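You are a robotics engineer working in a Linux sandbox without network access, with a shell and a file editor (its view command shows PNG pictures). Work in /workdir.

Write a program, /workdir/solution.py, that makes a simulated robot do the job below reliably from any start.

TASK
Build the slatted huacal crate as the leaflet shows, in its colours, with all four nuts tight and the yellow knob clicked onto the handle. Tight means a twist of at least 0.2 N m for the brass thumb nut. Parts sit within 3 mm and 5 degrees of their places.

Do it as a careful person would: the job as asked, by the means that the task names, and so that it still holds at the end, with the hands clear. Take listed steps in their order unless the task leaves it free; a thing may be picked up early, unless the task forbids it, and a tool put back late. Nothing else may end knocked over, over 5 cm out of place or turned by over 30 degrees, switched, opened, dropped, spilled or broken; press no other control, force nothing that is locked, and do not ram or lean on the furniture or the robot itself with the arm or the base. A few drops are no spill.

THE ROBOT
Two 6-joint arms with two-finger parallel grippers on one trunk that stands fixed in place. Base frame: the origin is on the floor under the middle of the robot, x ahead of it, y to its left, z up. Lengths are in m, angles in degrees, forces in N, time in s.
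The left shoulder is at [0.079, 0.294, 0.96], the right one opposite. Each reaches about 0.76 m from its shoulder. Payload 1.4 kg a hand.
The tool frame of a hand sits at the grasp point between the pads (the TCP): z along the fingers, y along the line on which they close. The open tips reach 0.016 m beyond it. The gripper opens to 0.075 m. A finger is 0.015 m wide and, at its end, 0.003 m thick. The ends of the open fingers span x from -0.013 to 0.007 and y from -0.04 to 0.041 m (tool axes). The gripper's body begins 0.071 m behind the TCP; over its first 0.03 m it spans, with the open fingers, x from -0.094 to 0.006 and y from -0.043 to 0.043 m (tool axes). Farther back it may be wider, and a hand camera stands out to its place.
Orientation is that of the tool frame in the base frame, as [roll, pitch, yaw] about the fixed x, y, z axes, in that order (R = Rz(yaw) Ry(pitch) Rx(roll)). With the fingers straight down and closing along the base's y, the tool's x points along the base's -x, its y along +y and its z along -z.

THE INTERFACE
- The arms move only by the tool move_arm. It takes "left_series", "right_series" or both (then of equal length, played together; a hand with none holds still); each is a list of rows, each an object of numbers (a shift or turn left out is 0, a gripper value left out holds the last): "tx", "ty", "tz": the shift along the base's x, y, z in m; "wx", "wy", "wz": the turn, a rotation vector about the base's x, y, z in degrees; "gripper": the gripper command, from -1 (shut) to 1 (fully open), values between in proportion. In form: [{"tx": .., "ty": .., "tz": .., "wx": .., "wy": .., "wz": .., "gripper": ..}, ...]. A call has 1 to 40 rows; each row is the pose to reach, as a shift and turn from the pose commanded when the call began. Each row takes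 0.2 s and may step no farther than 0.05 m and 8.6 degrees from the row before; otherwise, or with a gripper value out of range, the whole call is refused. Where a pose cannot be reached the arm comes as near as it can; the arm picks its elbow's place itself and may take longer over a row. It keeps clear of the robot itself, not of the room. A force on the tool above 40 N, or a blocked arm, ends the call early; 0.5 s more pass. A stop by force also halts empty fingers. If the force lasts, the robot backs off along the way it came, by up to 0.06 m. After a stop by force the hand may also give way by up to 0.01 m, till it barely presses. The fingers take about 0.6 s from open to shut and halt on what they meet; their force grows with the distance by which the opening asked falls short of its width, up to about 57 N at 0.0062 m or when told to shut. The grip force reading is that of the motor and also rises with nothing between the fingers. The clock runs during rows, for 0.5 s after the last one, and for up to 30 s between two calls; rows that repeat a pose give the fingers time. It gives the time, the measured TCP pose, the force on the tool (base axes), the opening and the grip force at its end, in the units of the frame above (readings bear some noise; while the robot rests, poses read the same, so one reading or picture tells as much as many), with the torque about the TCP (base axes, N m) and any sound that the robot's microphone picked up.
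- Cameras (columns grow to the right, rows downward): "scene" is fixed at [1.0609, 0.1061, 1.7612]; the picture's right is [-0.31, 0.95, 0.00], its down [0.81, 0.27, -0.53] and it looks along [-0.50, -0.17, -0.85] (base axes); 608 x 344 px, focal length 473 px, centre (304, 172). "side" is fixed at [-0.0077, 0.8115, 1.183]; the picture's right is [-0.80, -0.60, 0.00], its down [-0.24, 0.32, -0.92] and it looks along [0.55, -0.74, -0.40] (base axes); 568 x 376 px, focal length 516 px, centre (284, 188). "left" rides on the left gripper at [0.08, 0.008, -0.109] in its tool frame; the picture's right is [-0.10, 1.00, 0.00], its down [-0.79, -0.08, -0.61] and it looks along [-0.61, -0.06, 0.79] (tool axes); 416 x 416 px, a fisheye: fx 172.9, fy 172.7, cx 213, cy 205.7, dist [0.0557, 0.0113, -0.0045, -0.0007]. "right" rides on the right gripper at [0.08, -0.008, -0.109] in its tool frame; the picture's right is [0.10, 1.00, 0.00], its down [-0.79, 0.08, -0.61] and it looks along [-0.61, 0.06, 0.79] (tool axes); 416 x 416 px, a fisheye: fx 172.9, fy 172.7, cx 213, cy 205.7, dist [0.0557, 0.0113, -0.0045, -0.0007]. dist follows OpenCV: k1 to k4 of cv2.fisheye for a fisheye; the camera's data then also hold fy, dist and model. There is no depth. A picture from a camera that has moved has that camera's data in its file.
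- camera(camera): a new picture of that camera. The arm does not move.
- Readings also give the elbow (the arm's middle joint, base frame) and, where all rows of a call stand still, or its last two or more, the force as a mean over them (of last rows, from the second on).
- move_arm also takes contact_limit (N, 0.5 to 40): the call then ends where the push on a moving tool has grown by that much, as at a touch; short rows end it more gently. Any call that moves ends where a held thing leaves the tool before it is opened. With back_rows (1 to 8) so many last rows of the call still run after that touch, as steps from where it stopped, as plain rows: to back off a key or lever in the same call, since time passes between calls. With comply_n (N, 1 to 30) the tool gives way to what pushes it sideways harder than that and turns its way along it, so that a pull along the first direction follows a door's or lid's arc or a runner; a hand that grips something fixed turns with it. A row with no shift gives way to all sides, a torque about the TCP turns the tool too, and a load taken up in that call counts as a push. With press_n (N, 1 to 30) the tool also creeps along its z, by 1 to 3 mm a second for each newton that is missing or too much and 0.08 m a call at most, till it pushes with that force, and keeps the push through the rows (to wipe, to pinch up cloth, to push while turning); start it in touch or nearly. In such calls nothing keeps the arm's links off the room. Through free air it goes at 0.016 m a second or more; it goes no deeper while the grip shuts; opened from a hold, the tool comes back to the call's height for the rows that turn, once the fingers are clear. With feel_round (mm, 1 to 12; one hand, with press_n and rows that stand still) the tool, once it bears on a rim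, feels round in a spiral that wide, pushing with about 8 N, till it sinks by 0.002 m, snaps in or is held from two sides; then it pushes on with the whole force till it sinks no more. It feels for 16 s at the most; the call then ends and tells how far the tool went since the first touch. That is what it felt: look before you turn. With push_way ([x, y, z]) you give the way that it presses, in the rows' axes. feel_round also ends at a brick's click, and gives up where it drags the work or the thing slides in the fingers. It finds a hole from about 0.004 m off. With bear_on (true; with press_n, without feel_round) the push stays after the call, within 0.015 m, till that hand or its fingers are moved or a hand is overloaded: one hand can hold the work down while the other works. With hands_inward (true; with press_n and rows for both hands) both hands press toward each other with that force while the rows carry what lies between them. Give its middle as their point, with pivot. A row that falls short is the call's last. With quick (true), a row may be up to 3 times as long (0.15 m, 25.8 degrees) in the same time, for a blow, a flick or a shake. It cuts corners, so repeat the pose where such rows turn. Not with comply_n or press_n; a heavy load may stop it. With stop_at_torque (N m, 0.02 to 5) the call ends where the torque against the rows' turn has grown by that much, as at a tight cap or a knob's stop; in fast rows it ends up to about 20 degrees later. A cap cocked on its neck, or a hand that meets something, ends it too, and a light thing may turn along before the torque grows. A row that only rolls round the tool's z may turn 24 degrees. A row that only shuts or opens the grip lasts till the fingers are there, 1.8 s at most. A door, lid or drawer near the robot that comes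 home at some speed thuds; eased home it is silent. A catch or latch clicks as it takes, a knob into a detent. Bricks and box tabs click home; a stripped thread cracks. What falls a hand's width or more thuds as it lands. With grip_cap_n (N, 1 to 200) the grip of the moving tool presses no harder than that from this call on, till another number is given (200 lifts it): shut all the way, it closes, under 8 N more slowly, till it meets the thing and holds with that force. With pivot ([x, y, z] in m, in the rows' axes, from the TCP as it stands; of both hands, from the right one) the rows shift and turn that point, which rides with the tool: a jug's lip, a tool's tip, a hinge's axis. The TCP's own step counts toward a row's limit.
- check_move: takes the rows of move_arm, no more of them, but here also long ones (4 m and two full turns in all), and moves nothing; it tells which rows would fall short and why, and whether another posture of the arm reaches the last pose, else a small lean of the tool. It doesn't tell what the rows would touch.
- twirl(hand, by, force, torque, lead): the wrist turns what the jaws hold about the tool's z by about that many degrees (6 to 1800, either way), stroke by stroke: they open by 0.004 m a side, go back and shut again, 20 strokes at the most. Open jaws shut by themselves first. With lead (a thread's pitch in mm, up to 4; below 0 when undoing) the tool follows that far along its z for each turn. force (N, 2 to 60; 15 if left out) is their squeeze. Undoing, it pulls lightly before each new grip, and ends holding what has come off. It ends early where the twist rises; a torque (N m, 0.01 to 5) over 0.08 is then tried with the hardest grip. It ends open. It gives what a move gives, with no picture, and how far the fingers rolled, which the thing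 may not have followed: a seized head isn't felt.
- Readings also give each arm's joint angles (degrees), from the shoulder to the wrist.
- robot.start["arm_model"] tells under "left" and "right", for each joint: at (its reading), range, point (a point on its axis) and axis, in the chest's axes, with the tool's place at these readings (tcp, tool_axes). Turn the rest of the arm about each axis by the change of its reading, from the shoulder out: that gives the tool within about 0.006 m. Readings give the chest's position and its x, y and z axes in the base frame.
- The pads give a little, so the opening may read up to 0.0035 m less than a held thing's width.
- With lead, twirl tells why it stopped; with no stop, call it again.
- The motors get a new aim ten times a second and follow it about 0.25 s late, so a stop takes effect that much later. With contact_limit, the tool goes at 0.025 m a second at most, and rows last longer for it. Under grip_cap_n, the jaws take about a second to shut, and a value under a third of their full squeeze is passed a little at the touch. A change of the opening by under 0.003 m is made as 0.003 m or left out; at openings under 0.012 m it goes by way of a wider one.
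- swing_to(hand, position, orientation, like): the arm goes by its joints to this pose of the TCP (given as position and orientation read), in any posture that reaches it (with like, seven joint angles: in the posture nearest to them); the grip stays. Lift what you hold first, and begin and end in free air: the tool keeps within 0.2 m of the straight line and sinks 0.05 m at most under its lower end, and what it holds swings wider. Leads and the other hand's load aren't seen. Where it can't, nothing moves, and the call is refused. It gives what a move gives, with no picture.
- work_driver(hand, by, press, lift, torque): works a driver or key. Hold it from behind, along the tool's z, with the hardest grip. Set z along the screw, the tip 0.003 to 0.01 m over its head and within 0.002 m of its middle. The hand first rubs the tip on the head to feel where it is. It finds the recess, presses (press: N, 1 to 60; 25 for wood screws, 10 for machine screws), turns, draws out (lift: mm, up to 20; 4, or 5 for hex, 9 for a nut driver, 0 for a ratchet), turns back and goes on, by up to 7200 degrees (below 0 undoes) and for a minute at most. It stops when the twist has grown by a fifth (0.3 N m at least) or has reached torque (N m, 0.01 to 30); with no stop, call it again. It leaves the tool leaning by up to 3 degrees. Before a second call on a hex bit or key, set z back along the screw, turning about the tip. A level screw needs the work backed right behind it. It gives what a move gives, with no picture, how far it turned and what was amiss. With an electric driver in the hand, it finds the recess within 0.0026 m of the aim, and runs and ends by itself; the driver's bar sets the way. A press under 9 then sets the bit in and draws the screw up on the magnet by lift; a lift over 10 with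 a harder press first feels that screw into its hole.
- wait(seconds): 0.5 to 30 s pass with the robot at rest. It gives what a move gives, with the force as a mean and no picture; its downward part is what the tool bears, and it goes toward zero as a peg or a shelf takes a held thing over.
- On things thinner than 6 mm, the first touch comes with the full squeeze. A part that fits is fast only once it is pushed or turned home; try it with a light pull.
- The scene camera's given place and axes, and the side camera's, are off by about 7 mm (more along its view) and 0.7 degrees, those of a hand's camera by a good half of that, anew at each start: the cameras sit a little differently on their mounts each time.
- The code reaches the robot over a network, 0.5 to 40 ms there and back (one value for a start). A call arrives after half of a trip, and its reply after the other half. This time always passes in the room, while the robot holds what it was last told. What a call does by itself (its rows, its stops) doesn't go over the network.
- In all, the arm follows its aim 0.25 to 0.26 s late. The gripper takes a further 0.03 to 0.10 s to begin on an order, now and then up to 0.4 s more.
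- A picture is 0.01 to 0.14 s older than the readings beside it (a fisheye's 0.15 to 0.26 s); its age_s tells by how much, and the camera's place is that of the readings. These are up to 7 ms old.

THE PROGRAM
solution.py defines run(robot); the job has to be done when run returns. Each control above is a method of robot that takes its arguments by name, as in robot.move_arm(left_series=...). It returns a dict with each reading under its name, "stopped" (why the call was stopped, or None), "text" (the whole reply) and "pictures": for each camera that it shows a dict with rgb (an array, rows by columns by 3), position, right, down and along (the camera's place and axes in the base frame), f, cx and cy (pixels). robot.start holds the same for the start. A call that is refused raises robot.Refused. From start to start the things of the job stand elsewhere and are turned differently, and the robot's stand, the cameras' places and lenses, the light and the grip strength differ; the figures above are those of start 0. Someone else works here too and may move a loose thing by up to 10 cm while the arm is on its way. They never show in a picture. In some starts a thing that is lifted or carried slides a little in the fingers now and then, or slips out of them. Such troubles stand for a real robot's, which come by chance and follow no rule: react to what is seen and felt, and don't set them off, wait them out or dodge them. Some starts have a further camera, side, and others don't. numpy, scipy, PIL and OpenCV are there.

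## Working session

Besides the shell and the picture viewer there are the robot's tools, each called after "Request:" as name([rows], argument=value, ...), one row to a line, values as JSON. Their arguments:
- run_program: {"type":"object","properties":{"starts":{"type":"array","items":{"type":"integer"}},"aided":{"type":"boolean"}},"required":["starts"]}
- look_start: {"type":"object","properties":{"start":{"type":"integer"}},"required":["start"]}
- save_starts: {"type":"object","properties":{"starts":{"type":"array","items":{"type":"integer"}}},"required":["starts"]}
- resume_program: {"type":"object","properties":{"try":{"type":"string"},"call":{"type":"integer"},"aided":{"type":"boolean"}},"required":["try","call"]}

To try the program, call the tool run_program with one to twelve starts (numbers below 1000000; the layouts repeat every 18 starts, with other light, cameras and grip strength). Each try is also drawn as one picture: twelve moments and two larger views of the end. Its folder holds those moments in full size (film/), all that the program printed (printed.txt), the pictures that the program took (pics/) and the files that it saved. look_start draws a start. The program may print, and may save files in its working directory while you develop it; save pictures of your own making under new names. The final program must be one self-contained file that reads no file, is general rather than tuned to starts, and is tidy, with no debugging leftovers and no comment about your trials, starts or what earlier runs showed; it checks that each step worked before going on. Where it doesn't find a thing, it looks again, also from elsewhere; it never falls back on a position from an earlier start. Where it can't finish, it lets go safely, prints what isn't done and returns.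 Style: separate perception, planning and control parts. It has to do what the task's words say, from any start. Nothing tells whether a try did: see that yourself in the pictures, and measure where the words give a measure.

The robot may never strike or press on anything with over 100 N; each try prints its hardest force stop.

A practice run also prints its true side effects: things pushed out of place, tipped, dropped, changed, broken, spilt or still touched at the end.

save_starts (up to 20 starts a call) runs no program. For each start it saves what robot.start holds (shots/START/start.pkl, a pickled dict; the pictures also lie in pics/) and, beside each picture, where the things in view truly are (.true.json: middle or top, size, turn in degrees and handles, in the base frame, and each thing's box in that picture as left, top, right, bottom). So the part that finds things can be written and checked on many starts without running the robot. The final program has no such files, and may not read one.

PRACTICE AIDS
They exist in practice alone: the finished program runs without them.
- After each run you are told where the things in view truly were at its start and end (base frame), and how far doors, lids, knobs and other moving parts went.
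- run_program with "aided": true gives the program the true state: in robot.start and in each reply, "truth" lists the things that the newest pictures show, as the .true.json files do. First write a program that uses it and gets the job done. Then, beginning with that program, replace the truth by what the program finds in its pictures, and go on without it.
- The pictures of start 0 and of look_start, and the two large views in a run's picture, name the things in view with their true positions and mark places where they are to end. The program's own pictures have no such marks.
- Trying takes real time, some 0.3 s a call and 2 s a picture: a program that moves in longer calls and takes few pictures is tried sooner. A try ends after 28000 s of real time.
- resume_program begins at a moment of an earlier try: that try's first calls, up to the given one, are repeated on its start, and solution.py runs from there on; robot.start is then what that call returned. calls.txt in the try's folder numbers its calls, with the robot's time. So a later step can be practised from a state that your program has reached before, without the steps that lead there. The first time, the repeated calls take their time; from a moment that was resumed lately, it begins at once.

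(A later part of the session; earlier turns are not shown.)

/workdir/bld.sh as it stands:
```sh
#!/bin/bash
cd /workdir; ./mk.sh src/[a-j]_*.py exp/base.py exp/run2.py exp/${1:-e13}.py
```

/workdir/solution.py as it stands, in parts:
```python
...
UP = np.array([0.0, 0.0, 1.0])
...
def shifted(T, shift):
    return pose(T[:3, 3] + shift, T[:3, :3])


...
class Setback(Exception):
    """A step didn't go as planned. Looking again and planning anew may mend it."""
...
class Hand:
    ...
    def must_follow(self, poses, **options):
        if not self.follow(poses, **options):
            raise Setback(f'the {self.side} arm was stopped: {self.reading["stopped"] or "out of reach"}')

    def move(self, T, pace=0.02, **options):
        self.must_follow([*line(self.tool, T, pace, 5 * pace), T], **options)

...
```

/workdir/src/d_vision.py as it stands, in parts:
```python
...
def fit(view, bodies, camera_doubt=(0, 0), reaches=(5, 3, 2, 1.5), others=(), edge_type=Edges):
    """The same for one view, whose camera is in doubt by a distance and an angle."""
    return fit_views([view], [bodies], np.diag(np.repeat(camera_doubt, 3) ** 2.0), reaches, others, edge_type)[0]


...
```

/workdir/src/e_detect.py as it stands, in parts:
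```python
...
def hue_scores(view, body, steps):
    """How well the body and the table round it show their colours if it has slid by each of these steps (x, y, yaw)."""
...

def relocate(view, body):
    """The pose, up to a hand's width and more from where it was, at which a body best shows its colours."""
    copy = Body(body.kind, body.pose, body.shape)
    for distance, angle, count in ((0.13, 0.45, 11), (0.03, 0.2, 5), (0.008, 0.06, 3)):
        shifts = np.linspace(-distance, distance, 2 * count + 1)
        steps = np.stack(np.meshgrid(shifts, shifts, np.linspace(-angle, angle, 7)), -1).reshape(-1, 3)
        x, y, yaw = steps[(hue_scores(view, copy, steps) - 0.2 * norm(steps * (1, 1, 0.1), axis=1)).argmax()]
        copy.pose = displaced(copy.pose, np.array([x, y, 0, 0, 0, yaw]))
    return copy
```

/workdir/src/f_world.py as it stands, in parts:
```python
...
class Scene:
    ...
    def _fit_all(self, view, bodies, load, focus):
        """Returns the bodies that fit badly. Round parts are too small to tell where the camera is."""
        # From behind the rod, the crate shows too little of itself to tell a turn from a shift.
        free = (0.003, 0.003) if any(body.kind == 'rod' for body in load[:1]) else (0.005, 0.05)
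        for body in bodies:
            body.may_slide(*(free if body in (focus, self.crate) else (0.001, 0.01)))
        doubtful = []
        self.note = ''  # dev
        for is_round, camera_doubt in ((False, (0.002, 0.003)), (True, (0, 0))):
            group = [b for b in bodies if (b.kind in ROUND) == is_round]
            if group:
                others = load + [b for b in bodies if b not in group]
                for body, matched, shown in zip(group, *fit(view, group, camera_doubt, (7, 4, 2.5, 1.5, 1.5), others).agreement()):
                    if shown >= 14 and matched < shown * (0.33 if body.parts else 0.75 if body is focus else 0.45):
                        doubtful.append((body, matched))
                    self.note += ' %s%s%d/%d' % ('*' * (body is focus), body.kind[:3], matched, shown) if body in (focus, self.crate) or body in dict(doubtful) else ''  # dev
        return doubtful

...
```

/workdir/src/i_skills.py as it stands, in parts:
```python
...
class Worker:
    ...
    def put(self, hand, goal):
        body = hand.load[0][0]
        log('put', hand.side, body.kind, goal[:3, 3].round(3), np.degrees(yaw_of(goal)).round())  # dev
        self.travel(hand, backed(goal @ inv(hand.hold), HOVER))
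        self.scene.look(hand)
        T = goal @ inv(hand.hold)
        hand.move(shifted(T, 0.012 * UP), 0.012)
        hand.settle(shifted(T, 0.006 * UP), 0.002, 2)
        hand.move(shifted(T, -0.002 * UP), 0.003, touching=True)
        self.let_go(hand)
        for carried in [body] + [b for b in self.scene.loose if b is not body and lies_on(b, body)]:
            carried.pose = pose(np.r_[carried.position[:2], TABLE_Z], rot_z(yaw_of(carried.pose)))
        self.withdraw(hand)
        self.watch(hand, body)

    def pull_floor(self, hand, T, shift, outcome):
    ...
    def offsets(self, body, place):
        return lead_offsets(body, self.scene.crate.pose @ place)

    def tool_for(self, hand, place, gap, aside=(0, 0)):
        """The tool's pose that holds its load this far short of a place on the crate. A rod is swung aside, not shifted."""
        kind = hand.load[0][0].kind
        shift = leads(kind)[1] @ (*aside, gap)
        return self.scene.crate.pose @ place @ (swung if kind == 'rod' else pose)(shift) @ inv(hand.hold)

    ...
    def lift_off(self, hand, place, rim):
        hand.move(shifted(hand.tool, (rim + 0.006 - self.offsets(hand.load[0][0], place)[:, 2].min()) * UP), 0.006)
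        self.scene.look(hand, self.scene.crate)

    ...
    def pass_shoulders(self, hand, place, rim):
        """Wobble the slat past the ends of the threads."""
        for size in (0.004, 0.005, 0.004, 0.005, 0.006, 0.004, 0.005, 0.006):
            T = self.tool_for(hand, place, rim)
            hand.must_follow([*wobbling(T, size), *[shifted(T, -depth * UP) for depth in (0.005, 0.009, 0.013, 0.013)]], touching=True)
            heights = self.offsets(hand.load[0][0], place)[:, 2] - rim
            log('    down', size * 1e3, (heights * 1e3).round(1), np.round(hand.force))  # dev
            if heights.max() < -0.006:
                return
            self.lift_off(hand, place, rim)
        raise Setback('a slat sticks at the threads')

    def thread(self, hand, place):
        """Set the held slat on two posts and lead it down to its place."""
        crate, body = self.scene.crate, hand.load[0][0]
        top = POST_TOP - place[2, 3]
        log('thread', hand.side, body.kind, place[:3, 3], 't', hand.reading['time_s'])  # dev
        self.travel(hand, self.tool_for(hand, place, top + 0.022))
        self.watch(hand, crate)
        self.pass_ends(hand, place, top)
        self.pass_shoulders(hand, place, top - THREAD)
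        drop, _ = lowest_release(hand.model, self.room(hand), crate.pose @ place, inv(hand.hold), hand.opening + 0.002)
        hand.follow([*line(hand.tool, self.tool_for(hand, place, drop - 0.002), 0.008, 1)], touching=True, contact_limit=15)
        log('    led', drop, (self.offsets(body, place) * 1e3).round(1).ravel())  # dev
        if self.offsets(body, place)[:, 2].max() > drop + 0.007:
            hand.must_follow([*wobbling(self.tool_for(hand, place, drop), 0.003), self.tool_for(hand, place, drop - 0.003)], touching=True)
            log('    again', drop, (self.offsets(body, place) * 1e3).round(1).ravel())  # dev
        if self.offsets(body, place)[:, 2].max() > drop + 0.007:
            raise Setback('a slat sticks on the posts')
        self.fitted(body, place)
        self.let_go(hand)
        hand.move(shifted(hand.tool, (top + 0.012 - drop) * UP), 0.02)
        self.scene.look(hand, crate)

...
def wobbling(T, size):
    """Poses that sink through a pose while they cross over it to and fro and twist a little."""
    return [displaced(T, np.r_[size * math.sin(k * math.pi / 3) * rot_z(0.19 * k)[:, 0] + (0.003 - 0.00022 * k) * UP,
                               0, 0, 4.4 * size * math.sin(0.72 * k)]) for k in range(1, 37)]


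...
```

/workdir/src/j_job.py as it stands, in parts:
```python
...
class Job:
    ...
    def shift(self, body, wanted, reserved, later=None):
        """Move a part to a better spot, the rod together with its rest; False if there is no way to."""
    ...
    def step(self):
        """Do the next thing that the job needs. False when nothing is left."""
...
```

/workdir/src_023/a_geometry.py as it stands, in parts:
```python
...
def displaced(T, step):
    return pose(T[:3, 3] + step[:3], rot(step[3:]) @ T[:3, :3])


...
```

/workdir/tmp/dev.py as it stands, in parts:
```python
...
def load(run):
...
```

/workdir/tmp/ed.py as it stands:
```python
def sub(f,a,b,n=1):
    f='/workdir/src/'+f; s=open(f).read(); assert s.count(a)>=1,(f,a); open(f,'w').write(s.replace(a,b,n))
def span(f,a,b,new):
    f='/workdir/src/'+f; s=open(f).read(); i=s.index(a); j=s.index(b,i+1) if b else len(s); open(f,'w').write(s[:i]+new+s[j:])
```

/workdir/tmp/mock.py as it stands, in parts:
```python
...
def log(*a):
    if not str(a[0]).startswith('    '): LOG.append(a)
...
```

```bash
cd /workdir && cat tmp/ed.py && python3 - <<'E'
exec(open('/workdir/tmp/ed.py').read())
sub('src/e_detect.py','''def relocate(view, body):''','''def slides(distance, count, angle, turns):
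    shifts = np.linspace(-distance, distance, 2 * count + 1)
    return np.stack(np.meshgrid(shifts, shifts, np.linspace(-angle, angle, 2 * turns + 1)), -1).reshape(-1, 3)


def slid(T, step):
    return displaced(T, np.array([step[0], step[1], 0, 0, 0, step[2]]))


def align_by_colour(view, body):
    """The edges of stacked slats all look alike, so their colours have to tell which one is which."""
    steps = slides(0.012, 3, 0.04, 1)
    scores = hue_scores(view, body, steps)
    if scores.max() > scores[len(steps) // 2] + 0.025:
        body.pose = slid(body.pose, steps[scores.argmax()])


def relocate(view, body):''')
sub('src/e_detect.py','''        shifts = np.linspace(-distance, distance, 2 * count + 1)
        steps = np.stack(np.meshgrid(shifts, shifts, np.linspace(-angle, angle, 7)), -1).reshape(-1, 3)
        x, y, yaw = steps[(hue_scores(view, copy, steps) - 0.2 * norm(steps * (1, 1, 0.1), axis=1)).argmax()]
        copy.pose = displaced(copy.pose, np.array([x, y, 0, 0, 0, yaw]))
''','''        steps = slides(distance, count, angle, 3)
        copy.pose = slid(copy.pose, steps[(hue_scores(view, copy, steps) - 0.2 * norm(steps * (1, 1, 0.1), axis=1)).argmax()])
''')
sub('src/f_world.py','''        # From behind the rod, the crate shows too little of itself to tell a turn from a shift.
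        free = (0.003, 0.003) if any(body.kind == 'rod' for body in load[:1]) else (0.005, 0.05)
''','''        free, reaches = (0.005, 0.05), (7, 4, 2.5, 1.5, 1.5)
        if any(body.kind == 'rod' for body in load[:1]):
            # From behind the rod, the crate shows too little of itself to tell a turn from a shift.
            free = (0.003, 0.003)
        elif focus is self.crate and focus.parts:
            align_by_colour(view, focus)
            reaches = reaches[1:]
''')
sub('src/f_world.py','''fit(view, group, camera_doubt, (7, 4, 2.5, 1.5, 1.5), others)''','''fit(view, group, camera_doubt, reaches, others)''')
sub('src/i_skills.py','''for size in (0.004, 0.005, 0.004, 0.005, 0.006, 0.004, 0.005, 0.006):''','''for size in (0.004, 0.007, 0.010, 0.012):''')
E
grep -n "slides" src/*.py; cat tmp/w1.py; python3 tmp/w1.py 024_start2 024_start17; ls runs | tail -30
```

```text
def sub(f,a,b,n=1):
    f='/workdir/src/'+f; s=open(f).read(); assert s.count(a)>=1,(f,a); open(f,'w').write(s.replace(a,b,n))
def span(f,a,b,new):
    f='/workdir/src/'+f; s=open(f).read(); i=s.index(a); j=s.index(b,i+1) if b else len(s); open(f,'w').write(s[:i]+new+s[j:])
src/f_world.py:262:            slides = [-depth * UP for depth in (0, 0.005, 0.01)] + [d * np.cross(across, UP) for d in (0.008, -0.008, 0.016, -0.016)]
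src/f_world.py:264:            slipped = max([attempt(loose, slide) for slide in slides] + [attempt(loose, tip=way * tip) for tip in tips for way in (1, -1)],
exec(open('/workdir/tmp/dev.py').read())
import re
for run in sys.argv[1:]:
    print('==',run)
    txt=open(f'/workdir/runs/{run}/dev.txt').read().split('\n')
    for l in txt:
        if re.match(r'thread|SETB|    down|    led|    again',l) or (l.startswith('    peck') and len(l.split('[')[2].split())>5): print(l[:120])
== 024_start2
SETBACK 77 the nut part is not where it was
thread right short [-0.095  0.     0.016] t 358.1
    peck [0. 0.] [  1.1  -0.4 -10.3   1.1  -0.3 -10.3] [ 0.2 -0.6  0.3]
    down 4.0 [-10.   -9.7] [-0. -1. -1.]
    led 0.012 [ 1.4 -0.2 12.9  1.4  0.3 12.7]
thread right short [0.095 0.    0.016] t 403.1
    peck [0. 0.] [  0.6   1.2 -12.3   0.6   1.2 -11.6] [ 0.5  0.7 -0.2]
    down 4.0 [-6.2 -4.7] [ 0. -0.  0.]
    down 5.0 [-2.4 -1.3] [-1.  0.  2.]
    down 4.0 [-1.5 -0.3] [0. 0. 4.]
    down 5.0 [-8.8 -8.3] [-1.  1.  0.]
    led 0.009000000000000001 [ 0.1 -0.5 12.8  0.1 -0.1 13. ]
thread left red [0.    0.062 0.03 ] t 481.9
    peck [0. 0.] [  0.1  -0.4 -10.    0.1  -0.9  -9.2] [-0.2 -0.8  0.1]
    down 4.0 [-8.9 -8.3] [-0. -0. -1.]
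    led 0.0 [ 0.7  0.9  0.5  0.7 -1.   1.3]
thread left red [ 0.    -0.062  0.03 ] t 533.6
    peck [0. 0.] [  0.3  -0.2 -11.2   0.3  -0.  -11.5] [-0.1  1.1  0.5]
    down 4.0 [-13.1 -12.4] [-1.  1. -0.]
    led 0.0 [-0.5 -0.1  1.  -0.5 -0.4  1.6]
thread right short [-0.095  0.     0.044] t 582.9
    peck [0. 0.] [  1.2  -1.6 -10.1   1.2  -1.2 -10.6] [-0.4 -0.5 -0.3]
    down 4.0 [-1.3 -0.3] [-0.  0.  5.]
    down 5.0 [-7.7 -7.5] [-0. -0.  0.]
    led 0.0 [-0.2  0.   2.4 -0.2  0.4  2.4]
thread right short [0.095 0.    0.044] t 639.1
    peck [0. 0.] [ 0.4  0.3 -6.6  0.4  0.6 -7.3] [-0.7 -0.2  0.3]
    down 4.0 [-8.2 -9. ] [1. 1. 0.]
    led 0.0 [-0.4  0.4  4.1 -0.4  0.6  3. ]
thread left white [0.    0.062 0.058] t 689.2
    peck [0. 0.] [-0.8  0.7 -9.9 -0.8  0.9 -9.4] [ 0.6 -1.4 -0.6]
    down 4.0 [-8.7 -9.1] [0. 0. 0.]
    led 0.0 [ 0.2  1.2  1.1  0.2 -0.   1. ]
thread left white [ 0.    -0.062  0.058] t 737.0
    peck [0. 0.] [ 2.2  1.4 -0.7  2.2  1.6 -1.7] [0.3 0.4 5.5]
    peck [1.8 0. ] [ 3.8 -0.7 -0.9  3.9 -0.7 -2.1] [1.2 0.9 2.4]
    peck [-1.8  0. ] [-0.8  0.6 -7.3 -0.8  0.3 -8.7] [-0.5 -0.3 -0.2]
    down 4.0 [-7.  -6.5] [ 1.  0. -0.]
    led 0.0 [-0.1  0.1  0.9 -0.1 -0.3  1.4]
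thread right short [0.095 0.    0.072] t 806.5
    peck [0. 0.] [-0.7  1.5 -0.6 -0.7  1.3 -1.5] [ 0.6 -0.1  3.4]
    peck [1.8 0. ] [  1.8   0.3 -11.1   1.8   0.1 -10.8] [-1.3 -0.6  0. ]
    down 4.0 [-10.8 -11.8] [-1. -1.  0.]
    led 0.0 [ 0.3  0.5  0.1  0.3  0.6 -0.7]
SETBACK 576 the short part is not where it was
thread right short [-0.095  0.     0.072] t 881.1
    peck [0. 0.] [ 2.1  1.  -7.6  2.1  1.3 -9. ] [0.1 0.1 0.4]
    down 4.0 [-10.3 -11.3] [ 0. -0.  1.]
    led 0.0 [-0.  -0.6  0.2 -0.  -0.1 -0.8]
thread left green [0.    0.062 0.086] t 926.8
    peck [0. 0.] [ -1.9   0.3 -10.5  -1.9  -0.2  -9. ] [ 1.1 -1.6  0. ]
    down 4.0 [-8.9 -7.3] [-0.  1.  1.]
    led 0.0 [-0.8 -0.3 -0.3 -0.8 -1.4  1.3]
thread left green [ 0.    -0.062  0.086] t 968.5
    peck [0. 0.] [  0.6   0.3 -10.3   0.6   0.1  -9.7] [ 0.1 -0.1 -0.4]
    down 4.0 [-8.3 -8. ] [-0. -1. -0.]
    led 0.0 [ 1.7  0.4  0.7  1.7 -1.   0.2]
thread right blue [-0.095  0.     0.1  ] t 1013.0
    peck [0. 0.] [ 0.1 -0.4 -7.8  0.1  0.3 -7. ] [ 0.5 -0.9 -0.6]
    down 4.0 [-3.6 -2.1] [0. 0. 4.]
    down 5.0 [-2.6 -1.6] [1. 1. 4.]
    down 4.0 [-2.9 -1.8] [-2. -0.  4.]
    down 5.0 [-3.3 -2. ] [-0.  0.  4.]
    down 6.0 [-1.5 -0.5] [-2. -1.  2.]
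    down 4.0 [-2.8 -1.8] [-1.  1.  5.]
    down 5.0 [-3.1 -1.7] [-0. -0.  2.]
    down 6.0 [-2.5 -1.4] [-1. -1.  4.]
SETBACK 724 a slat sticks at the threads
thread right blue [-0.095  0.     0.1  ] t 1140.5
    peck [0. 0.] [ -0.1   0.3 -11.8  -0.1   0.5 -11.7] [ 0.6  0.4 -1. ]
    down 4.0 [-12.  -11.6] [-2. -2. -0.]
    led 0.0 [-0.5  0.6  0.7 -0.5  0.9  1.3]
thread right blue [0.095 0.    0.1  ] t 1179.2
    peck [0. 0.] [  0.5   0.  -13.7   0.5   0.5 -13.2] [0.5 1.  0.3]
    down 4.0 [-1.6 -1.1] [ 1. -1.  4.]
    down 5.0 [-1.3 -0.2] [2. 0. 3.]
    down 4.0 [-1.5  0. ] [1. 0. 4.]
    down 5.0 [-2.8 -1. ] [-1. -1.  4.]
    down 6.0 [-2.4 -0.7] [-2. -0.  4.]
    down 4.0 [-1.   0.4] [1. 0. 3.]
    down 5.0 [-1.1 -0.1] [-0. -1.  3.]
    down 6.0 [-2.4 -1.1] [-1. -1.  3.]
SETBACK 823 a slat sticks at the threads
thread right blue [0.095 0.    0.1  ] t 1287.7
    peck [0. 0.] [ -0.2  -0.3 -11.   -0.2   0.1 -10.6] [0.2 0.  0.6]
    down 4.0 [-8.5 -7.5] [-0. -1. -0.]
    led 0.0 [-1.6  0.2  0.8 -1.5  0.5  1.6]
== 024_start17
thread right short [-0.095  0.     0.016] t 304.5
    peck [0. 0.] [  0.6  -1.  -10.9   0.6  -0.8 -10.5] [ 0.4 -0.2  1. ]
    down 4.0 [-13.5 -14.1] [-0. -0.  0.]
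    led 0.009000000000000001 [ 0.6 -0.7  8.7  0.6 -0.5  8.4]
thread right short [0.095 0.    0.016] t 346.6
    peck [0. 0.] [  0.1   0.2 -10.2   0.1   0.3 -10.6] [ 0.6  1.  -0.4]
    down 4.0 [-7.4 -8.6] [-1.  1.  0.]
    led 0.012 [-0.3  0.3 15.9 -0.3  0.4 14.9]
thread left red [0.    0.062 0.03 ] t 398.8
    peck [0. 0.] [  0.9  -0.5 -10.2   0.9  -0.3 -10.3] [0.6 0.5 0.5]
    down 4.0 [-11.3 -10.6] [ 0. -0.  1.]
    led 0.003 [-0.  -0.9  2.5 -0.  -1.   3.8]
thread left red [ 0.    -0.062  0.03 ] t 448.3
    peck [0. 0.] [ 2.   1.9 -0.9  2.   2.  -2.2] [ 0.4 -0.5  4.1]
    peck [1.8 0. ] [ 3.1  0.4 -0.7  3.1  0.7 -2.4] [0.4 0.  6. ]
    peck [-1.8  0. ] [ -1.7  -0.1  -9.6  -1.7   0.2 -10. ] [-0.3 -0.2 -0.3]
    down 4.0 [-9.8 -9.2] [ 0.  0. -1.]
    led 0.0 [-0.9  0.9  0.8 -0.9  0.1  1.8]
thread right short [-0.095  0.     0.044] t 516.4
    peck [0. 0.] [ -0.7  -0.4 -12.5  -0.7  -0.3 -12.6] [-1.4 -0.8 -0.1]
    down 4.0 [-11.2 -10.6] [0. 0. 0.]
    led 0.0 [-1.5  0.5  0.1 -1.5  1.   0.5]
thread right short [0.095 0.    0.044] t 557.5
    peck [0. 0.] [  0.7   0.  -10.5   0.7  -0.4 -10.1] [-0.2 -0.1  0.6]
    down 4.0 [-8.7 -8.4] [ 0. -0.  0.]
    led 0.0 [ 1.5 -0.7  3.8  1.5 -0.5  4.3]
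thread left white [0.    0.062 0.058] t 610.8
    peck [0. 0.] [  0.7  -0.2 -12.    0.7  -0.7 -11.9] [ 0.7 -0.1  0.2]
    down 4.0 [-13.  -11.5] [ 0. -1. -0.]
    led 0.0 [ 0.1  0.5 -0.5  0.2 -0.7  1.3]
thread left white [ 0.    -0.062  0.058] t 655.4
    peck [0. 0.] [ 0.1  0.1 -7.5  0.1 -0.3 -8.3] [-0.3  0.6  0.5]
    down 4.0 [-0.8 -1.2] [-0. -0.  4.]
    down 5.0 [-0.6 -1.9] [-0. -0.  4.]
    down 4.0 [-1.  -2.7] [0. 1. 3.]
    down 5.0 [-4.3 -5.3] [-0. -1.  0.]
    down 6.0 [-0.6 -2.2] [-1. -1.  2.]
    down 4.0 [-0.6 -2.9] [-1. -0.  1.]
    down 5.0 [-3.1 -5.5] [0. 0. 0.]
    down 6.0 [-0.2 -2.2] [0. 0. 2.]
SETBACK 499 a slat sticks at the threads
thread left white [ 0.    -0.062  0.058] t 777.8
    peck [0. 0.] [-0.4 -1.3 -8.1 -0.4 -0.7 -9. ] [ 0.6  0.  -0.4]
    down 4.0 [-0.3  0.2] [-0. -0.  5.]
    down 5.0 [-0.2  0.1] [-1. -1.  2.]
    down 4.0 [-0.3 -0.5] [-0.  1.  4.]
    down 5.0 [-3.5 -4. ] [1. 1. 0.]
    down 6.0 [ 0.2 -0.6] [-0.  1.  2.]
    down 4.0 [-0.6 -2.4] [1. 0. 3.]
    down 5.0 [-1.6 -1.9] [-2.  1.  1.]
    down 6.0 [ 0.2 -0.9] [ 2. -0.  3.]
SETBACK 559 a slat sticks at the threads
thread left white [ 0.    -0.062  0.058] t 892.4
    peck [0. 0.] [-0.2  0.3 -9.3 -0.2 -0.4 -9.5] [0.4 0.2 0.2]
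    down 4.0 [-8.1 -8.3] [-0.  1.  0.]
    led 0.0 [-1.  -0.7  1.7 -1.  -0.6  1.9]
thread right short [0.095 0.    0.072] t 942.4
    peck [0. 0.] [ 0.1  0.6 -9.7  0.1  0.7 -9.7] [-0.4 -0.1  0.5]
    down 4.0 [-7.7 -8.6] [0. 0. 0.]
    led 0.0 [-0.5  0.7  2.4 -0.5  1.3  1.7]
thread right short [-0.095  0.     0.072] t 1020.5
    peck [0. 0.] [  1.1   0.1 -11.6   1.1   0.2 -11.9] [-0.7 -0.7  1. ]
    down 4.0 [-10.2 -10. ] [-0.  1.  0.]
    led 0.0 [ 0.9  0.3 -0.3  0.9  0.6 -0.1]
thread left green [0.    0.062 0.086] t 1067.5
    peck [0. 0.] [ -1.1  -0.1 -11.2  -1.1   0.1 -11.2] [0.  0.1 0.2]
    down 4.0 [-11.9 -13.6] [0. 1. 0.]
    led 0.0 [-0.   0.1  1.6  0.  -0.7  0.3]
thread left green [ 0.    -0.062  0.086] t 1109.3
    peck [0. 0.] [  0.1  -0.6 -11.3   0.1  -0.7 -11. ] [ 1.  -0.9 -0.3]
    down 4.0 [-11.2 -10.3] [ 2. -0. -0.]
    led 0.0 [-0.8  0.   0.4 -0.8 -0.9  1. ]
thread right blue [-0.095  0.     0.1  ] t 1160.2
    peck [0. 0.] [ 0.  -1.2 -1.1  0.  -1.2 -0.3] [1.3 1.2 6.1]
    peck [1.8 0. ] [ 0.7 -0.3 -9.5  0.7  0.  -8.9] [ 0.8 -0.2  0.6]
    down 4.0 [-9.9 -9.2] [1. 0. 0.]
    led 0.0 [-0.4  0.9  0.1 -0.4  1.   0.7]
thread right blue [0.095 0.    0.1  ] t 1224.7
    peck [0. 0.] [ 0.4 -1.  -3.9  0.4 -1.4 -2.9] [ 0.7 -0.4  0.3]
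    peck [1.8 0. ] [  0.8  -0.  -13.2   0.8   0.2 -12.9] [ 0.1  0.8 -0.3]
    down 4.0 [-7.4 -5.7] [-1.  0. -0.]
    down 5.0 [-1.7  0.1] [0. 0. 2.]
    down 4.0 [-1.7 -0.4] [ 1. -0.  3.]
    down 5.0 [-1.9 -0.1] [1. 0. 3.]
    down 6.0 [-1.4 -0.2] [ 0. -0. -0.]
    down 4.0 [-2.3 -1.4] [-1. -1.  0.]
    down 5.0 [-1.2 -0.5] [-0.  1.  2.]
    down 6.0 [-1.2 -0.6] [ 1. -1.  3.]
SETBACK 863 a slat sticks at the threads
thread left blue [0.095 0.    0.1  ] t 1372.6
    peck [0. 0.] [  0.1  -0.4 -11.1   0.1  -0.9 -11.6] [-1.3  0.9  0.1]
    down 4.0 [-11.8 -12.1] [0. 0. 1.]
    led 0.0 [ 0.6 -0.5  2.   0.6 -1.   1.7]
SETBACK 1224 a nut would not go on its post
SETBACK 1413 a nut would not go on its post
SETBACK 2059 the right arm was stopped: stopped in row 5 (left hand): the held thing left the tool; the commanded pose i
SETBACK 2065 the right arm was stopped: out of reach
SETBACK 2067 the right arm was stopped: out of reach
SETBACK 2067 there is no free way
010_start0
010_start1
010_start11
010_start9
011_start0
011_start1
011_start9
012_start1
012_start9
013_start9
014_start9
015_start9
016_start9
017_start9
018_start9
019_start9
020_start9
021_start9
022_start9
023_start10
023_start12
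023_start13
023_start16
023_start17
023_start2
023_start3
023_start5
023_start7
024_start17
024_start2Traceback (most recent call last):
  File "<stdin>", line 2, in <module>
  File "<string>", line 2, in sub
FileNotFoundError: [Errno 2] No such file or directory: '/workdir/src/src/e_detect.py'
```

```bash
cd /workdir && python3 - <<'E'
exec(open('/workdir/tmp/ed.py').read())
sub('e_detect.py','''def relocate(view, body):''','''def slide_steps(distance, count, angle, turns):
    shifts = np.linspace(-distance, distance, 2 * count + 1)
    return np.stack(np.meshgrid(shifts, shifts, np.linspace(-angle, angle, 2 * turns + 1)), -1).reshape(-1, 3)


def slid(T, step):
    return displaced(T, np.array([step[0], step[1], 0, 0, 0, step[2]]))


def align_by_colour(view, body):
    """The edges of stacked slats all look alike, so their colours have to tell which one is which."""
    steps = slide_steps(0.012, 3, 0.04, 1)
    scores = hue_scores(view, body, steps)
    if scores.max() > scores[len(steps) // 2] + 0.025:
        log('      by colour', steps[scores.argmax()])  # dev
        body.pose = slid(body.pose, steps[scores.argmax()])


def relocate(view, body):''')
sub('e_detect.py','''        shifts = np.linspace(-distance, distance, 2 * count + 1)
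        steps = np.stack(np.meshgrid(shifts, shifts, np.linspace(-angle, angle, 7)), -1).reshape(-1, 3)
        x, y, yaw = steps[(hue_scores(view, copy, steps) - 0.2 * norm(steps * (1, 1, 0.1), axis=1)).argmax()]
        copy.pose = displaced(copy.pose, np.array([x, y, 0, 0, 0, yaw]))
''','''        steps = slide_steps(distance, count, angle, 3)
        copy.pose = slid(copy.pose, steps[(hue_scores(view, copy, steps) - 0.2 * norm(steps * (1, 1, 0.1), axis=1)).argmax()])
''')
sub('f_world.py','''        # From behind the rod, the crate shows too little of itself to tell a turn from a shift.
        free = (0.003, 0.003) if any(body.kind == 'rod' for body in load[:1]) else (0.005, 0.05)
''','''        free, reaches = (0.005, 0.05), (7, 4, 2.5, 1.5, 1.5)
        if any(body.kind == 'rod' for body in load[:1]):
            # From behind the rod, the crate shows too little of itself to tell a turn from a shift.
            free = (0.003, 0.003)
        elif focus is self.crate and focus.parts:
            align_by_colour(view, focus)
            reaches = reaches[1:]
''')
sub('f_world.py','''fit(view, group, camera_doubt, (7, 4, 2.5, 1.5, 1.5), others)''','''fit(view, group, camera_doubt, reaches, others)''')
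span('i_skills.py','''        for size in (0.004, 0.005, 0.004, 0.005, 0.006, 0.004, 0.005, 0.006):''','''    def thread(''','''        body = hand.load[0][0]
        for size in (0.004, 0.007, 0.010, 0.012):
            T = self.tool_for(hand, place, rim)
            hand.must_follow([*wobbling(T, size), *[shifted(T, -depth * UP) for depth in (0.005, 0.009, 0.013, 0.013)]], touching=True)
            log('    down', size * 1e3, ((self.offsets(body, place)[:, 2] - rim) * 1e3).round(1), np.round(hand.force))  # dev
            if -0.007 < self.offsets(body, place)[:, 2].max() - rim < -0.003:
                hand.move(shifted(T, -0.019 * UP), 0.005, touching=True)
                log('    deeper', ((self.offsets(body, place)[:, 2] - rim) * 1e3).round(1), np.round(hand.force))  # dev
            if self.offsets(body, place)[:, 2].max() - rim < -0.007:
                return
            self.lift_off(hand, place, rim)
        raise Setback('a slat sticks at the threads')

''')
E
./bld.sh && python3 -c "import ast;ast.parse(open('/workdir/solution.py').read())" && cat tmp/mock.py | head -40
```

```text
exec(open('/workdir/tmp/dev.py').read())
LOG=[]; import re
def log(*a):
    if not str(a[0]).startswith('    '): LOG.append(a)
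class MH(Hand):
    force=torque=np.zeros(3)
    def __init__(s,side):
        s.side=side; s.model=ArmModel(side); s.load=[]; s.shut=False; s.lag=np.zeros(6); s.reading={'time_s':0,'stopped':None,'text':''}; s.w=0; s.aim=None; s.robot=type("R",(),dict(camera=lambda s,**k:0,n=0))(); s.mount=pose((.08,0,-.109))
        s.reading[side+'_force']=np.zeros(3)
    def _read_pose(s): return s.aim
    opening=property(lambda s:s.w)
    def _send(s,aims,opening=None,**kw):
        for a in aims:
            if s.model.chain.margin(s.model.chain.inverse(a))<-.02: LOG.append(('LIMIT',s.side,np.degrees(s.model.chain.inverse(a)).round())); break
        s.aim=aims[-1]; s.reading['time_s']+=len(aims)*.2+.5; s.carry(s.load)
        if opening is not None: s.w=opening or (getattr(s,'next_w',0) if 'grip_cap_n' in kw else 0)
        s.reading['stopped']='torque' if 'stop_at_torque' in kw else None
        return True
class MW(Worker):
    def pick(s,hand,body,g): hand.next_w=GRASPS[body.kind].widths[g]-.002; super().pick(hand,body,g)
    def pull_floor(s,hand,*a): hand.next_w=.006; super().pull_floor(hand,*a)
    def stroke(s,hand,*a): hand.next_w=.025; return super().stroke(hand,*a)
    def hold_crate(s,hand,*a): hand.next_w=.032; return super().hold_crate(hand,*a)
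    def click_on(s,hand,*a): s.other(hand).next_w=.022; return super().click_on(hand,*a)
    def move_crate(s,hand,*a): hand.next_w=.011; return super().move_crate(hand,*a)
press_together=lambda *a:True
Scene.look=lambda s,h,f=None:None
def mock_job(sc,H):
    J=Job(H,sc); J.worker=MW(H,sc); return J
def scene_of(s):
    d=pickle.load(open('/workdir/tmp/scenes.pkl','rb'))[s]; H=[MH('left'),MH('right')]
    for h,e in zip(H,d['errors']): h.model.set_errors(e); h.aim=h._nominal(mirrored(h,*PARK))
    return Scene([Body(k,T) for k,T in d['bodies']],d['table'],d['other']),H
def brief(a):
    if a[0]=='pick': return '%s:%s(%d,%d)'%(a[1][0],a[2],a[5]*1e3,a[6])
    if a[0]=='put': return '>%.2f,%.2f'%tuple(a[3][:2])
    if a[0]=='pull': return 'PULL%s%d'%(a[1][0],np.linalg.norm(a[3])*100)
    if a[0]=='drag': return 'DRAG%s-%s%d'%(a[1][0],a[2],np.linalg.norm(a[4])*100)
    if a[0]=='crate': return 'CRATE%s%.2f'%(a[1][0],a[2][1])
    if a[0]=='thread': return '#'
```

Request:
run_program(starts=[21,23,35], aided=true)

```text
start 21: the program ran to its end; ended at 2890 s after 1863 calls; force stops 0; side effects: none; picture: runs/025_start21/film.png
truly, at the start (base frame, m): huacal floor middle [0.47, 0.098, 0.803], turned -93.0 degrees; short slat middle [0.606, 0.126, 0.747], turned -80.0 degrees; short slat middle [0.563, -0.045, 0.747], turned 177.0 degrees; red slat middle [0.536, 0.447, 0.747], turned -15.0 degrees; red slat middle [0.619, 0.3, 0.747], turned 7.0 degrees; short slat middle [0.501, -0.11, 0.747], turned 166.0 degrees; short slat middle [0.524, -0.175, 0.747], turned -7.0 degrees; white slat middle [0.246, 0.254, 0.747], turned 82.0 degrees; white slat middle [0.565, 0.625, 0.747], turned -13.0 degrees; short slat middle [0.479,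 -0.226, 0.747], turned 0.0 degrees; short slat middle [0.503, -0.387, 0.747], turned -123.0 degrees; green slat middle [0.478, 0.537, 0.747], turned 1.0 degrees; green slat middle [0.472, 0.373, 0.747], turned 0.0 degrees; blue handle end middle [0.351, -0.366, 0.773], turned 31.0 degrees; blue handle end middle [0.311, -0.095, 0.773], turned -94.0 degrees; wooden handle rod middle [0.325, 0.178, 0.758], turned 174.0 degrees
truly, at the end (base frame, m): huacal floor middle [0.357, -0.061, 0.803], turned -97.0 degrees; short slat middle [0.369, 0.032, 0.819], turned -7.0 degrees; short slat middle [0.345, -0.155, 0.819], turned 173.0 degrees; red slat middle [0.296, -0.055, 0.777], turned -97.0 degrees; red slat middle [0.418, -0.07, 0.777], turned -97.0 degrees; short slat middle [0.346, -0.155, 0.791], turned 173.0 degrees; short slat middle [0.346, -0.155, 0.763], turned -7.0 degrees; white slat middle [0.296, -0.055, 0.805], turned 83.0 degrees; white slat middle [0.418, -0.069, 0.805], turned -97.0 degrees; short slat middle [0.369, 0.033, 0.791], turned -7.0 degrees; short slat middle [0.368, 0.034, 0.763], turned 173.0 degrees; green slat middle [0.418, -0.07, 0.833], turned -97.0 degrees; green slat middle [0.296, -0.055, 0.833], turned -97.0 degrees; blue handle end middle [0.345, -0.155, 0.873], turned 173.0 degrees; blue handle end middle [0.369, 0.032, 0.873], turned 173.0 degrees; wooden handle rod middle [0.357, -0.066, 0.889], turned 173.0 degrees
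Setback: a slat sticks at the threads
Setback: the floor part is not where it was
Setback: the left arm was stopped: out of reach
The crate is built.
calls 1862

start 23: the program ran to its end; ended at 2962 s after 1854 calls; force stops 0; side effects: none; picture: runs/025_start23/film.png
truly, at the start (base frame, m): huacal floor middle [0.507, -0.003, 0.803], turned -88.0 degrees; short slat middle [0.544, -0.148, 0.747], turned 3.0 degrees; short slat middle [0.524, -0.22, 0.747], turned 2.0 degrees; red slat middle [0.507, 0.352, 0.747], turned 8.0 degrees; red slat middle [0.502, 0.158, 0.747], turned 177.0 degrees; short slat middle [0.584, -0.315, 0.747], turned -19.0 degrees; short slat middle [0.587, -0.385, 0.747], turned 176.0 degrees; white slat middle [0.515, 0.221, 0.747], turned 5.0 degrees; white slat middle [0.298, 0.423, 0.747], turned 95.0 degrees; short slat middle [0.383, -0.469, 0.747], turned -67.0 degrees; short slat middle [0.551, -0.45, 0.747], turned 7.0 degrees; green slat middle [0.5, 0.443, 0.747], turned -5.0 degrees; green slat middle [0.51, 0.272, 0.747], turned 1.0 degrees; blue handle end middle [0.353, -0.309, 0.773], turned 160.0 degrees; blue handle end middle [0.295, -0.152, 0.773], turned -91.0 degrees; wooden handle rod middle [0.393, -0.006, 0.758], turned -180.0 degrees
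truly, at the end (base frame, m): huacal floor middle [0.434, 0.222, 0.803], turned -103.0 degrees; short slat middle [0.413, 0.13, 0.791], turned -13.0 degrees; short slat middle [0.455, 0.315, 0.763], turned -13.0 degrees; red slat middle [0.494, 0.209, 0.777], turned -103.0 degrees; red slat middle [0.373, 0.235, 0.777], turned 77.0 degrees; short slat middle [0.413, 0.13, 0.819], turned -13.0 degrees; short slat middle [0.456, 0.314, 0.819], turned -13.0 degrees; white slat middle [0.374, 0.235, 0.805], turned -103.0 degrees; white slat middle [0.493, 0.207, 0.805], turned -103.0 degrees; short slat middle [0.412, 0.13, 0.763], turned -13.0 degrees; short slat middle [0.454, 0.314, 0.791], turned -13.0 degrees; green slat middle [0.373, 0.235, 0.833], turned -103.0 degrees; green slat middle [0.493, 0.208, 0.833], turned -103.0 degrees; blue handle end middle [0.413, 0.13, 0.873], turned 167.0 degrees; blue handle end middle [0.455, 0.315, 0.873], turned -13.0 degrees; wooden handle rod middle [0.434, 0.22, 0.889], turned 167.0 degrees
Setback: the short part is not where it was
Setback: the short part is not where it was
Setback: a slat sticks at the threads
Setback: a slat sticks at the threads
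Setback: a slat sticks at the threads
Setback: a slat sticks at the threads
Setback: a slat sticks at the threads
Setback: a slat sticks at the threads
The crate is built.
calls 1853

start 35: the program ran to its end; ended at 2466 s after 1572 calls; force stops 1, the hardest at 40 N; side effects: none; picture: runs/025_start35/film.png
truly, at the start (base frame, m): huacal floor middle [0.536, -0.055, 0.803], turned -42.0 degrees; short slat middle [0.533, -0.211, 0.747], turned 3.0 degrees; short slat middle [0.561, -0.282, 0.747], turned -5.0 degrees; red slat middle [0.458, 0.266, 0.747], turned 0.0 degrees; red slat middle [0.553, 0.112, 0.747], turned 1.0 degrees; short slat middle [0.552, -0.436, 0.747], turned 171.0 degrees; short slat middle [0.634, -0.377, 0.747], turned 2.0 degrees; white slat middle [0.502, 0.163, 0.747], turned -3.0 degrees; white slat middle [0.454, 0.311, 0.747], turned 0.0 degrees; short slat middle [0.537, -0.553, 0.747], turned -116.0 degrees; short slat middle [0.311, -0.444, 0.747], turned -74.0 degrees; green slat middle [0.441, 0.496, 0.747], turned 141.0 degrees; green slat middle [0.505, 0.217, 0.747], turned 2.0 degrees; blue handle end middle [0.336, -0.261, 0.773], turned 66.0 degrees; blue handle end middle [0.436, -0.329, 0.773], turned -83.0 degrees; wooden handle rod middle [0.363, 0.031, 0.758], turned -179.0 degrees
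truly, at the end (base frame, m): huacal floor middle [0.36, -0.2, 0.803], turned -90.0 degrees; short slat middle [0.359, -0.105, 0.763], turned 0.0 degrees; short slat middle [0.359, -0.294, 0.791], turned 0.0 degrees; red slat middle [0.421, -0.201, 0.777], turned -90.0 degrees; red slat middle [0.298, -0.201, 0.777], turned -90.0 degrees; short slat middle [0.359, -0.105, 0.791], turned 180.0 degrees; short slat middle [0.36, -0.105, 0.819], turned 0.0 degrees; white slat middle [0.297, -0.201, 0.805], turned -90.0 degrees; white slat middle [0.421, -0.201, 0.805], turned -90.0 degrees; short slat middle [0.36, -0.294, 0.819], turned 0.0 degrees; short slat middle [0.359, -0.295, 0.763], turned -1.0 degrees; green slat middle [0.298, -0.201, 0.833], turned 90.0 degrees; green slat middle [0.422, -0.201, 0.833], turned -90.0 degrees; blue handle end middle [0.36, -0.105, 0.873], turned -180.0 degrees; blue handle end middle [0.359, -0.295, 0.873], turned 0.0 degrees; wooden handle rod middle [0.36, -0.204, 0.889], turned -180.0 degrees
Setback: a slat sticks at the threads
Setback: a slat sticks at the threads
Setback: the right arm was stopped: stopped in row 9 (right hand): the force on the tool passed its limit at 40 N (the readings are from after the stop); the commanded pose is now the measured one
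Setback: the short part is not where it was
The crate is built.
calls 1571
```

```bash
cd /workdir; python3 tmp/w1.py 025_start21 025_start23 025_start35 | grep -v peck | cut -c1-110
```

```text
== 025_start21
thread right short [-0.095  0.     0.016] t 219.4
    down 4.0 [-11.5 -10.6] [-0. -0.  1.]
    led 0.015 [-0.3  0.5 14.3 -0.3  1.  14.1]
thread right short [0.095 0.    0.016] t 263.1
    down 4.0 [-12.4 -12.6] [1. 0. 0.]
    led 0.021 [-0.8 -0.7 21.6 -0.8 -0.5 21.6]
thread left red [0.    0.062 0.03 ] t 319.9
    down 4.0 [-2.1 -1.6] [0. 1. 5.]
    down 7.0 [-6.4 -5.9] [-1.  0. -0.]
    led 0.0 [0.2 1.6 3.8 0.2 0.9 4.6]
thread left red [ 0.    -0.062  0.03 ] t 386.2
    down 4.0 [ 0.4 -0.1] [-1.  0.  6.]
    down 7.0 [-5.3 -6.4] [ 0.  0. -1.]
    led 0.0 [ 1.3 -0.7  3.6  1.3 -0.9  3.2]
thread right short [-0.095  0.     0.044] t 485.9
    down 4.0 [-11.5 -10.8] [1. 0. 1.]
    led 0.0 [ 1.  -0.7  0.2  1.  -0.   0.7]
thread right short [0.095 0.    0.044] t 528.0
    down 4.0 [-8.7 -9.3] [0. 0. 0.]
    led 0.009000000000000001 [-0.2  0.9  8.9 -0.1  0.1  8.5]
thread left white [0.    0.062 0.058] t 582.9
    down 4.0 [-9.1 -9.5] [ 0. -0. -0.]
    led 0.0 [-0.7 -0.8  1.  -0.7 -0.   0.3]
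thread left white [ 0.    -0.062  0.058] t 632.4
    down 4.0 [-11.3 -10.9] [-0. -0. -0.]
    led 0.0 [-0.5  0.4  0.6 -0.5 -0.7  1.1]
thread right short [-0.095  0.     0.072] t 717.1
    down 4.0 [-10.5  -9.8] [2. 2. 0.]
    led 0.0 [-0.4 -0.6  1.4 -0.4 -0.4  2.3]
thread left short [0.095 0.    0.072] t 770.7
    down 4.0 [-12.2 -12.5] [-1.  0.  1.]
    led 0.0 [0.4 0.4 0.9 0.4 0.  0.4]
thread left green [0.    0.062 0.086] t 815.7
    down 4.0 [-9.3 -8.9] [0. 0. 0.]
    led 0.0 [-0.7 -0.4  2.  -0.7 -0.3  2.8]
thread left green [ 0.    -0.062  0.086] t 970.2
    down 4.0 [-0.9 -0.4] [-0.  1.  6.]
    down 7.0 [-0.5 -0.6] [-0.  0.  3.]
    down 10.0 [-0.1 -1.2] [-2. -0.  1.]
    down 12.0 [0.6 0.2] [0. 2. 2.]
SETBACK 691 a slat sticks at the threads
thread left green [ 0.    -0.062  0.086] t 1049.1
    down 4.0 [-13.6 -12.6] [-3.  2.  0.]
    led 0.0 [-1.  -0.1  1.3 -1.  -0.4  2.7]
thread right blue [-0.095  0.     0.1  ] t 1089.4
    down 4.0 [-7.1 -6.6] [-0.  1. -0.]
    led 0.0 [ 0.4 -0.6  0.8  0.4 -0.4  1.5]
thread right blue [0.095 0.    0.1  ] t 1160.6
    down 4.0 [-10.4 -10.7] [-0.  0. -1.]
    led 0.0 [ 0.7 -0.1  0.7  0.7 -0.1  0.4]
SETBACK 1048 the floor part is not where it was
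SETBACK 1769 the left arm was stopped: out of reach
== 025_start23
SETBACK 178 the short part is not where it was
SETBACK 181 the short part is not where it was
thread right short [-0.095  0.     0.016] t 260.9
    down 4.0 [-8.4 -7.1] [-1.  0.  1.]
    led 0.012 [ 0.3 -0.6 14.1  0.3 -0.  14.9]
thread right short [0.095 0.    0.016] t 312.2
    down 4.0 [-9.  -9.9] [2. 3. 0.]
    led 0.015 [-0.3  0.4 17.4 -0.3  0.3 16.5]
thread left red [0.    0.062 0.03 ] t 372.4
    down 4.0 [-3.6 -4.8] [1. 0. 4.]
    led 0.0 [-0.7 -0.2 73.3 -0.7 -0.3 72.4]
    again 0.0 [ 3.5  0.2  1.5  3.5  0.2 -1.1]
thread left red [ 0.    -0.062  0.03 ] t 431.2
    down 4.0 [-0.5 -1.1] [-0. -0.  5.]
    down 7.0 [-0.9 -1.6] [1. 0. 5.]
    down 10.0 [-0.9 -1.9] [0. 1. 2.]
    down 12.0 [-1.4 -2.1] [ 0. -1.  3.]
SETBACK 337 a slat sticks at the threads
thread left red [ 0.    -0.062  0.03 ] t 525.9
    down 4.0 [-1.5 -0.9] [ 4. -2.  5.]
    down 7.0 [-0.6 -1.1] [0. 0. 2.]
    down 10.0 [-4.1 -4.8] [-0.  0.  1.]
    led 0.0 [0.7 0.3 7.1 0.7 0.4 6. ]
    again 0.0 [ 1.3 -1.1  1.7  1.3 -0.9  1.4]
thread right short [-0.095  0.     0.044] t 610.4
    down 4.0 [-10.5 -11.3] [-0.  0.  0.]
    led 0.0 [-0.   1.1  0.7 -0.   0.7  0.4]
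thread right short [0.095 0.    0.044] t 652.9
    down 4.0 [-11.7 -12.2] [-0. -0.  0.]
    led 0.0 [-0.2 -0.5  1.6 -0.2 -0.2  1.4]
thread left white [0.    0.062 0.058] t 703.7
    down 4.0 [-8.8 -9. ] [0. 0. 0.]
    led 0.0 [-0.8  1.3  0.8 -0.8 -0.5  0.9]
thread left white [ 0.    -0.062  0.058] t 755.1
    down 4.0 [-1. -2.] [0. 1. 5.]
    down 7.0 [-0.8 -1.2] [-0.  0.  2.]
    down 10.0 [-0.8 -1.2] [-1.  0.  3.]
    down 12.0 [-0.4 -1.1] [0. 1. 1.]
SETBACK 517 a slat sticks at the threads
thread left white [ 0.    -0.062  0.058] t 834.8
    down 4.0 [-0.5 -0.6] [-0.  0.  7.]
    down 7.0 [-8.9 -8.6] [ 0. -1. -0.]
    led 0.0 [ 0.1  0.4  3.2  0.1 -0.7  4.3]
thread right short [-0.095  0.     0.072] t 909.4
    down 4.0 [-8.9 -7.5] [1. 1. 1.]
    led 0.0 [ 0.9 -0.6  0.6  0.9 -0.3  1.9]
thread right short [0.095 0.    0.072] t 961.7
    down 4.0 [-1.2 -0.4] [-1. -0.  4.]
    down 7.0 [-2.5 -1. ] [-0. -0.  3.]
    down 10.0 [-2.7 -1.4] [-2. -1.  3.]
    down 12.0 [-2.5 -1.4] [-1.  0.  2.]
SETBACK 648 a slat sticks at the threads
thread left short [0.095 0.    0.072] t 1056.2
    down 4.0 [-11.1 -10.8] [-0. -0. -1.]
    led 0.0 [0.5 1.6 1.1 0.5 1.3 1. ]
thread left green [0.    0.062 0.086] t 1100.4
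    down 4.0 [-9.1 -9.1] [-0. -0.  0.]
    led 0.0 [ 0.7  1.   1.2  0.7 -0.6  0.9]
thread left green [ 0.    -0.062  0.086] t 1157.2
    down 4.0 [-1.3 -1.1] [1. 1. 3.]
    down 7.0 [-1.2 -1.3] [ 0. -0.  3.]
    down 10.0 [-0.5 -0.9] [-2.  0.  1.]
    down 12.0 [-0.6 -1.1] [ 0. -0.  2.]
SETBACK 763 a slat sticks at the threads
thread left green [ 0.    -0.062  0.086] t 1237.3
    down 4.0 [-1.2 -1.1] [0. 1. 4.]
    down 7.0 [-1.5 -1. ] [-2.  2.  2.]
    down 10.0 [-0.  -0.8] [-0. -1.  3.]
    down 12.0 [-0.2 -0.6] [ 2. -2.  6.]
SETBACK 821 a slat sticks at the threads
thread left green [ 0.    -0.062  0.086] t 1329.5
    down 4.0 [-0.6 -0.7] [ 1. -0.  7.]
    down 7.0 [-0.8 -0.6] [ 1. -0.  5.]
    down 10.0 [-4.5 -5.5] [ 0. -0.  0.]
    led 0.0 [1.1 0.2 6.7 1.1 0.3 5.7]
thread right blue [-0.095  0.     0.1  ] t 1399.9
    down 4.0 [-11.1 -11.3] [-0. -0. -0.]
    led 0.0 [ 0.7 -0.1  1.1  0.7  0.1  1.1]
thread right blue [0.095 0.    0.1  ] t 1440.1
    down 4.0 [-0.2 -0.9] [ 1. -1.  5.]
    down 7.0 [-0.6 -1.9] [ 0. -0.  3.]
    down 10.0 [-0.3 -1.5] [ 1. -0.  2.]
    down 12.0 [ 0.6 -1. ] [1. 0. 4.]
SETBACK 935 a slat sticks at the threads
thread left blue [0.095 0.    0.1  ] t 1533.3
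    down 4.0 [-10.   -9.4] [ 2. -0. -0.]
    led 0.0 [ 0.4 -1.   1.2  0.4 -1.1  1.8]
== 025_start35
thread right short [-0.095  0.     0.016] t 269.8
    down 4.0 [-10.4  -9.6] [-1.  1.  0.]
    led 0.009000000000000001 [ 0.1 -0.9  8.1  0.1 -0.6  8.5]
thread right short [0.095 0.    0.016] t 310.7
    down 4.0 [-12.7 -12.8] [-1. -1.  0.]
    led 0.012 [ 0.1  0.2 14.   0.1 -0.  13.5]
thread left red [0.    0.062 0.03 ] t 361.1
    down 4.0 [-10.1 -10.8] [-0. -0. -0.]
    led 0.003 [-0.5 -0.3  2.6 -0.5 -0.5  3.2]
thread left red [ 0.    -0.062  0.03 ] t 408.4
    down 4.0 [-1.9 -2.5] [1. 2. 5.]
    down 7.0 [-2.1 -2.8] [-0.  1.  4.]
    down 10.0 [-1.7 -2.3] [-0.  1.  2.]
    down 12.0 [-1.3 -2.7] [ 0. -0.  2.]
SETBACK 317 a slat sticks at the threads
thread left red [ 0.    -0.062  0.03 ] t 485.2
    down 4.0 [-13.2 -11.3] [-1.  0. -0.]
    led 0.003 [-0.7  0.1  0.7 -0.7 -0.9  3.3]
thread right short [-0.095  0.     0.044] t 531.1
    down 4.0 [-10.7 -10.4] [ 0. -0. -1.]
    led 0.0 [ 0.4 -0.6  0.2  0.4 -0.3  0.3]
thread right short [0.095 0.    0.044] t 578.7
    down 4.0 [-14. -14.] [0. 0. 0.]
    led 0.0 [-1.2  0.2  0.8 -1.2  0.4  0.8]
thread left white [0.    0.062 0.058] t 635.7
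    down 4.0 [-12.  -11.5] [-0.  0. -1.]
    led 0.0 [ 1.1 -1.2 -0.6  1.1 -1.4  0.6]
thread left white [ 0.    -0.062  0.058] t 677.6
    down 4.0 [-2.  -2.4] [-0.  2.  3.]
    down 7.0 [-2.7 -3.3] [ 0. -0.  0.]
    down 10.0 [-2.8 -3.7] [-0. -0. -1.]
    down 12.0 [-2.  -2.7] [ 1. -2. -1.]
SETBACK 506 a slat sticks at the threads
thread left white [ 0.    -0.062  0.058] t 784.8
    down 4.0 [-12.1 -11. ] [-0.  0.  0.]
    led 0.0 [-0.2 -0.1  0.5 -0.2 -0.6  1.9]
thread right short [0.095 0.    0.072] t 829.6
    down 4.0 [-4.3 -5.5] [ 0. -0.  0.]
    led 0.0 [0.5 0.4 6.3 0.5 0.6 5. ]
SETBACK 596 the right arm was stopped: stopped in row 9 (right hand): the force on the tool passed its limit a
SETBACK 599 the short part is not where it was
thread right short [-0.095  0.     0.072] t 909.9
    down 4.0 [-12.4 -12.3] [ 0. -0.  0.]
    led 0.0 [ 0.5 -0.9  0.8  0.5 -0.4  0.9]
thread left green [0.    0.062 0.086] t 953.4
    down 4.0 [-10.6 -11.7] [ 0. -0. -1.]
    led 0.0 [-0.5  0.3  1.1 -0.5 -0.9 -0.3]
thread left green [ 0.    -0.062  0.086] t 996.7
    down 4.0 [-0.8 -2.3] [0. 1. 6.]
    down 7.0 [-1.4 -2. ] [-3.  2.  3.]
    down 10.0 [-5.3 -5. ] [ 0. -0.  0.]
    led 0.0 [1.1 0.7 5.4 1.1 0.6 5. ]
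thread right blue [-0.095  0.     0.1  ] t 1068.8
    down 4.0 [-11.1 -11.2] [0. 0. 1.]
    led 0.0 [ 0.9 -0.5 -0.7  0.9 -0.3 -0.8]
thread right blue [0.095 0.    0.1  ] t 1114.8
    down 4.0 [-2.  -0.8] [ 0. -1.  4.]
    down 7.0 [-3.2 -2.2] [-1. -2.  4.]
    down 10.0 [-3.1 -2.4] [-1. -0.  2.]
    down 12.0 [-7. -7.] [ 0.  0. -0.]
    led 0.0 [ 1.2 -0.5  3.5  1.2 -0.4  3.5]
```

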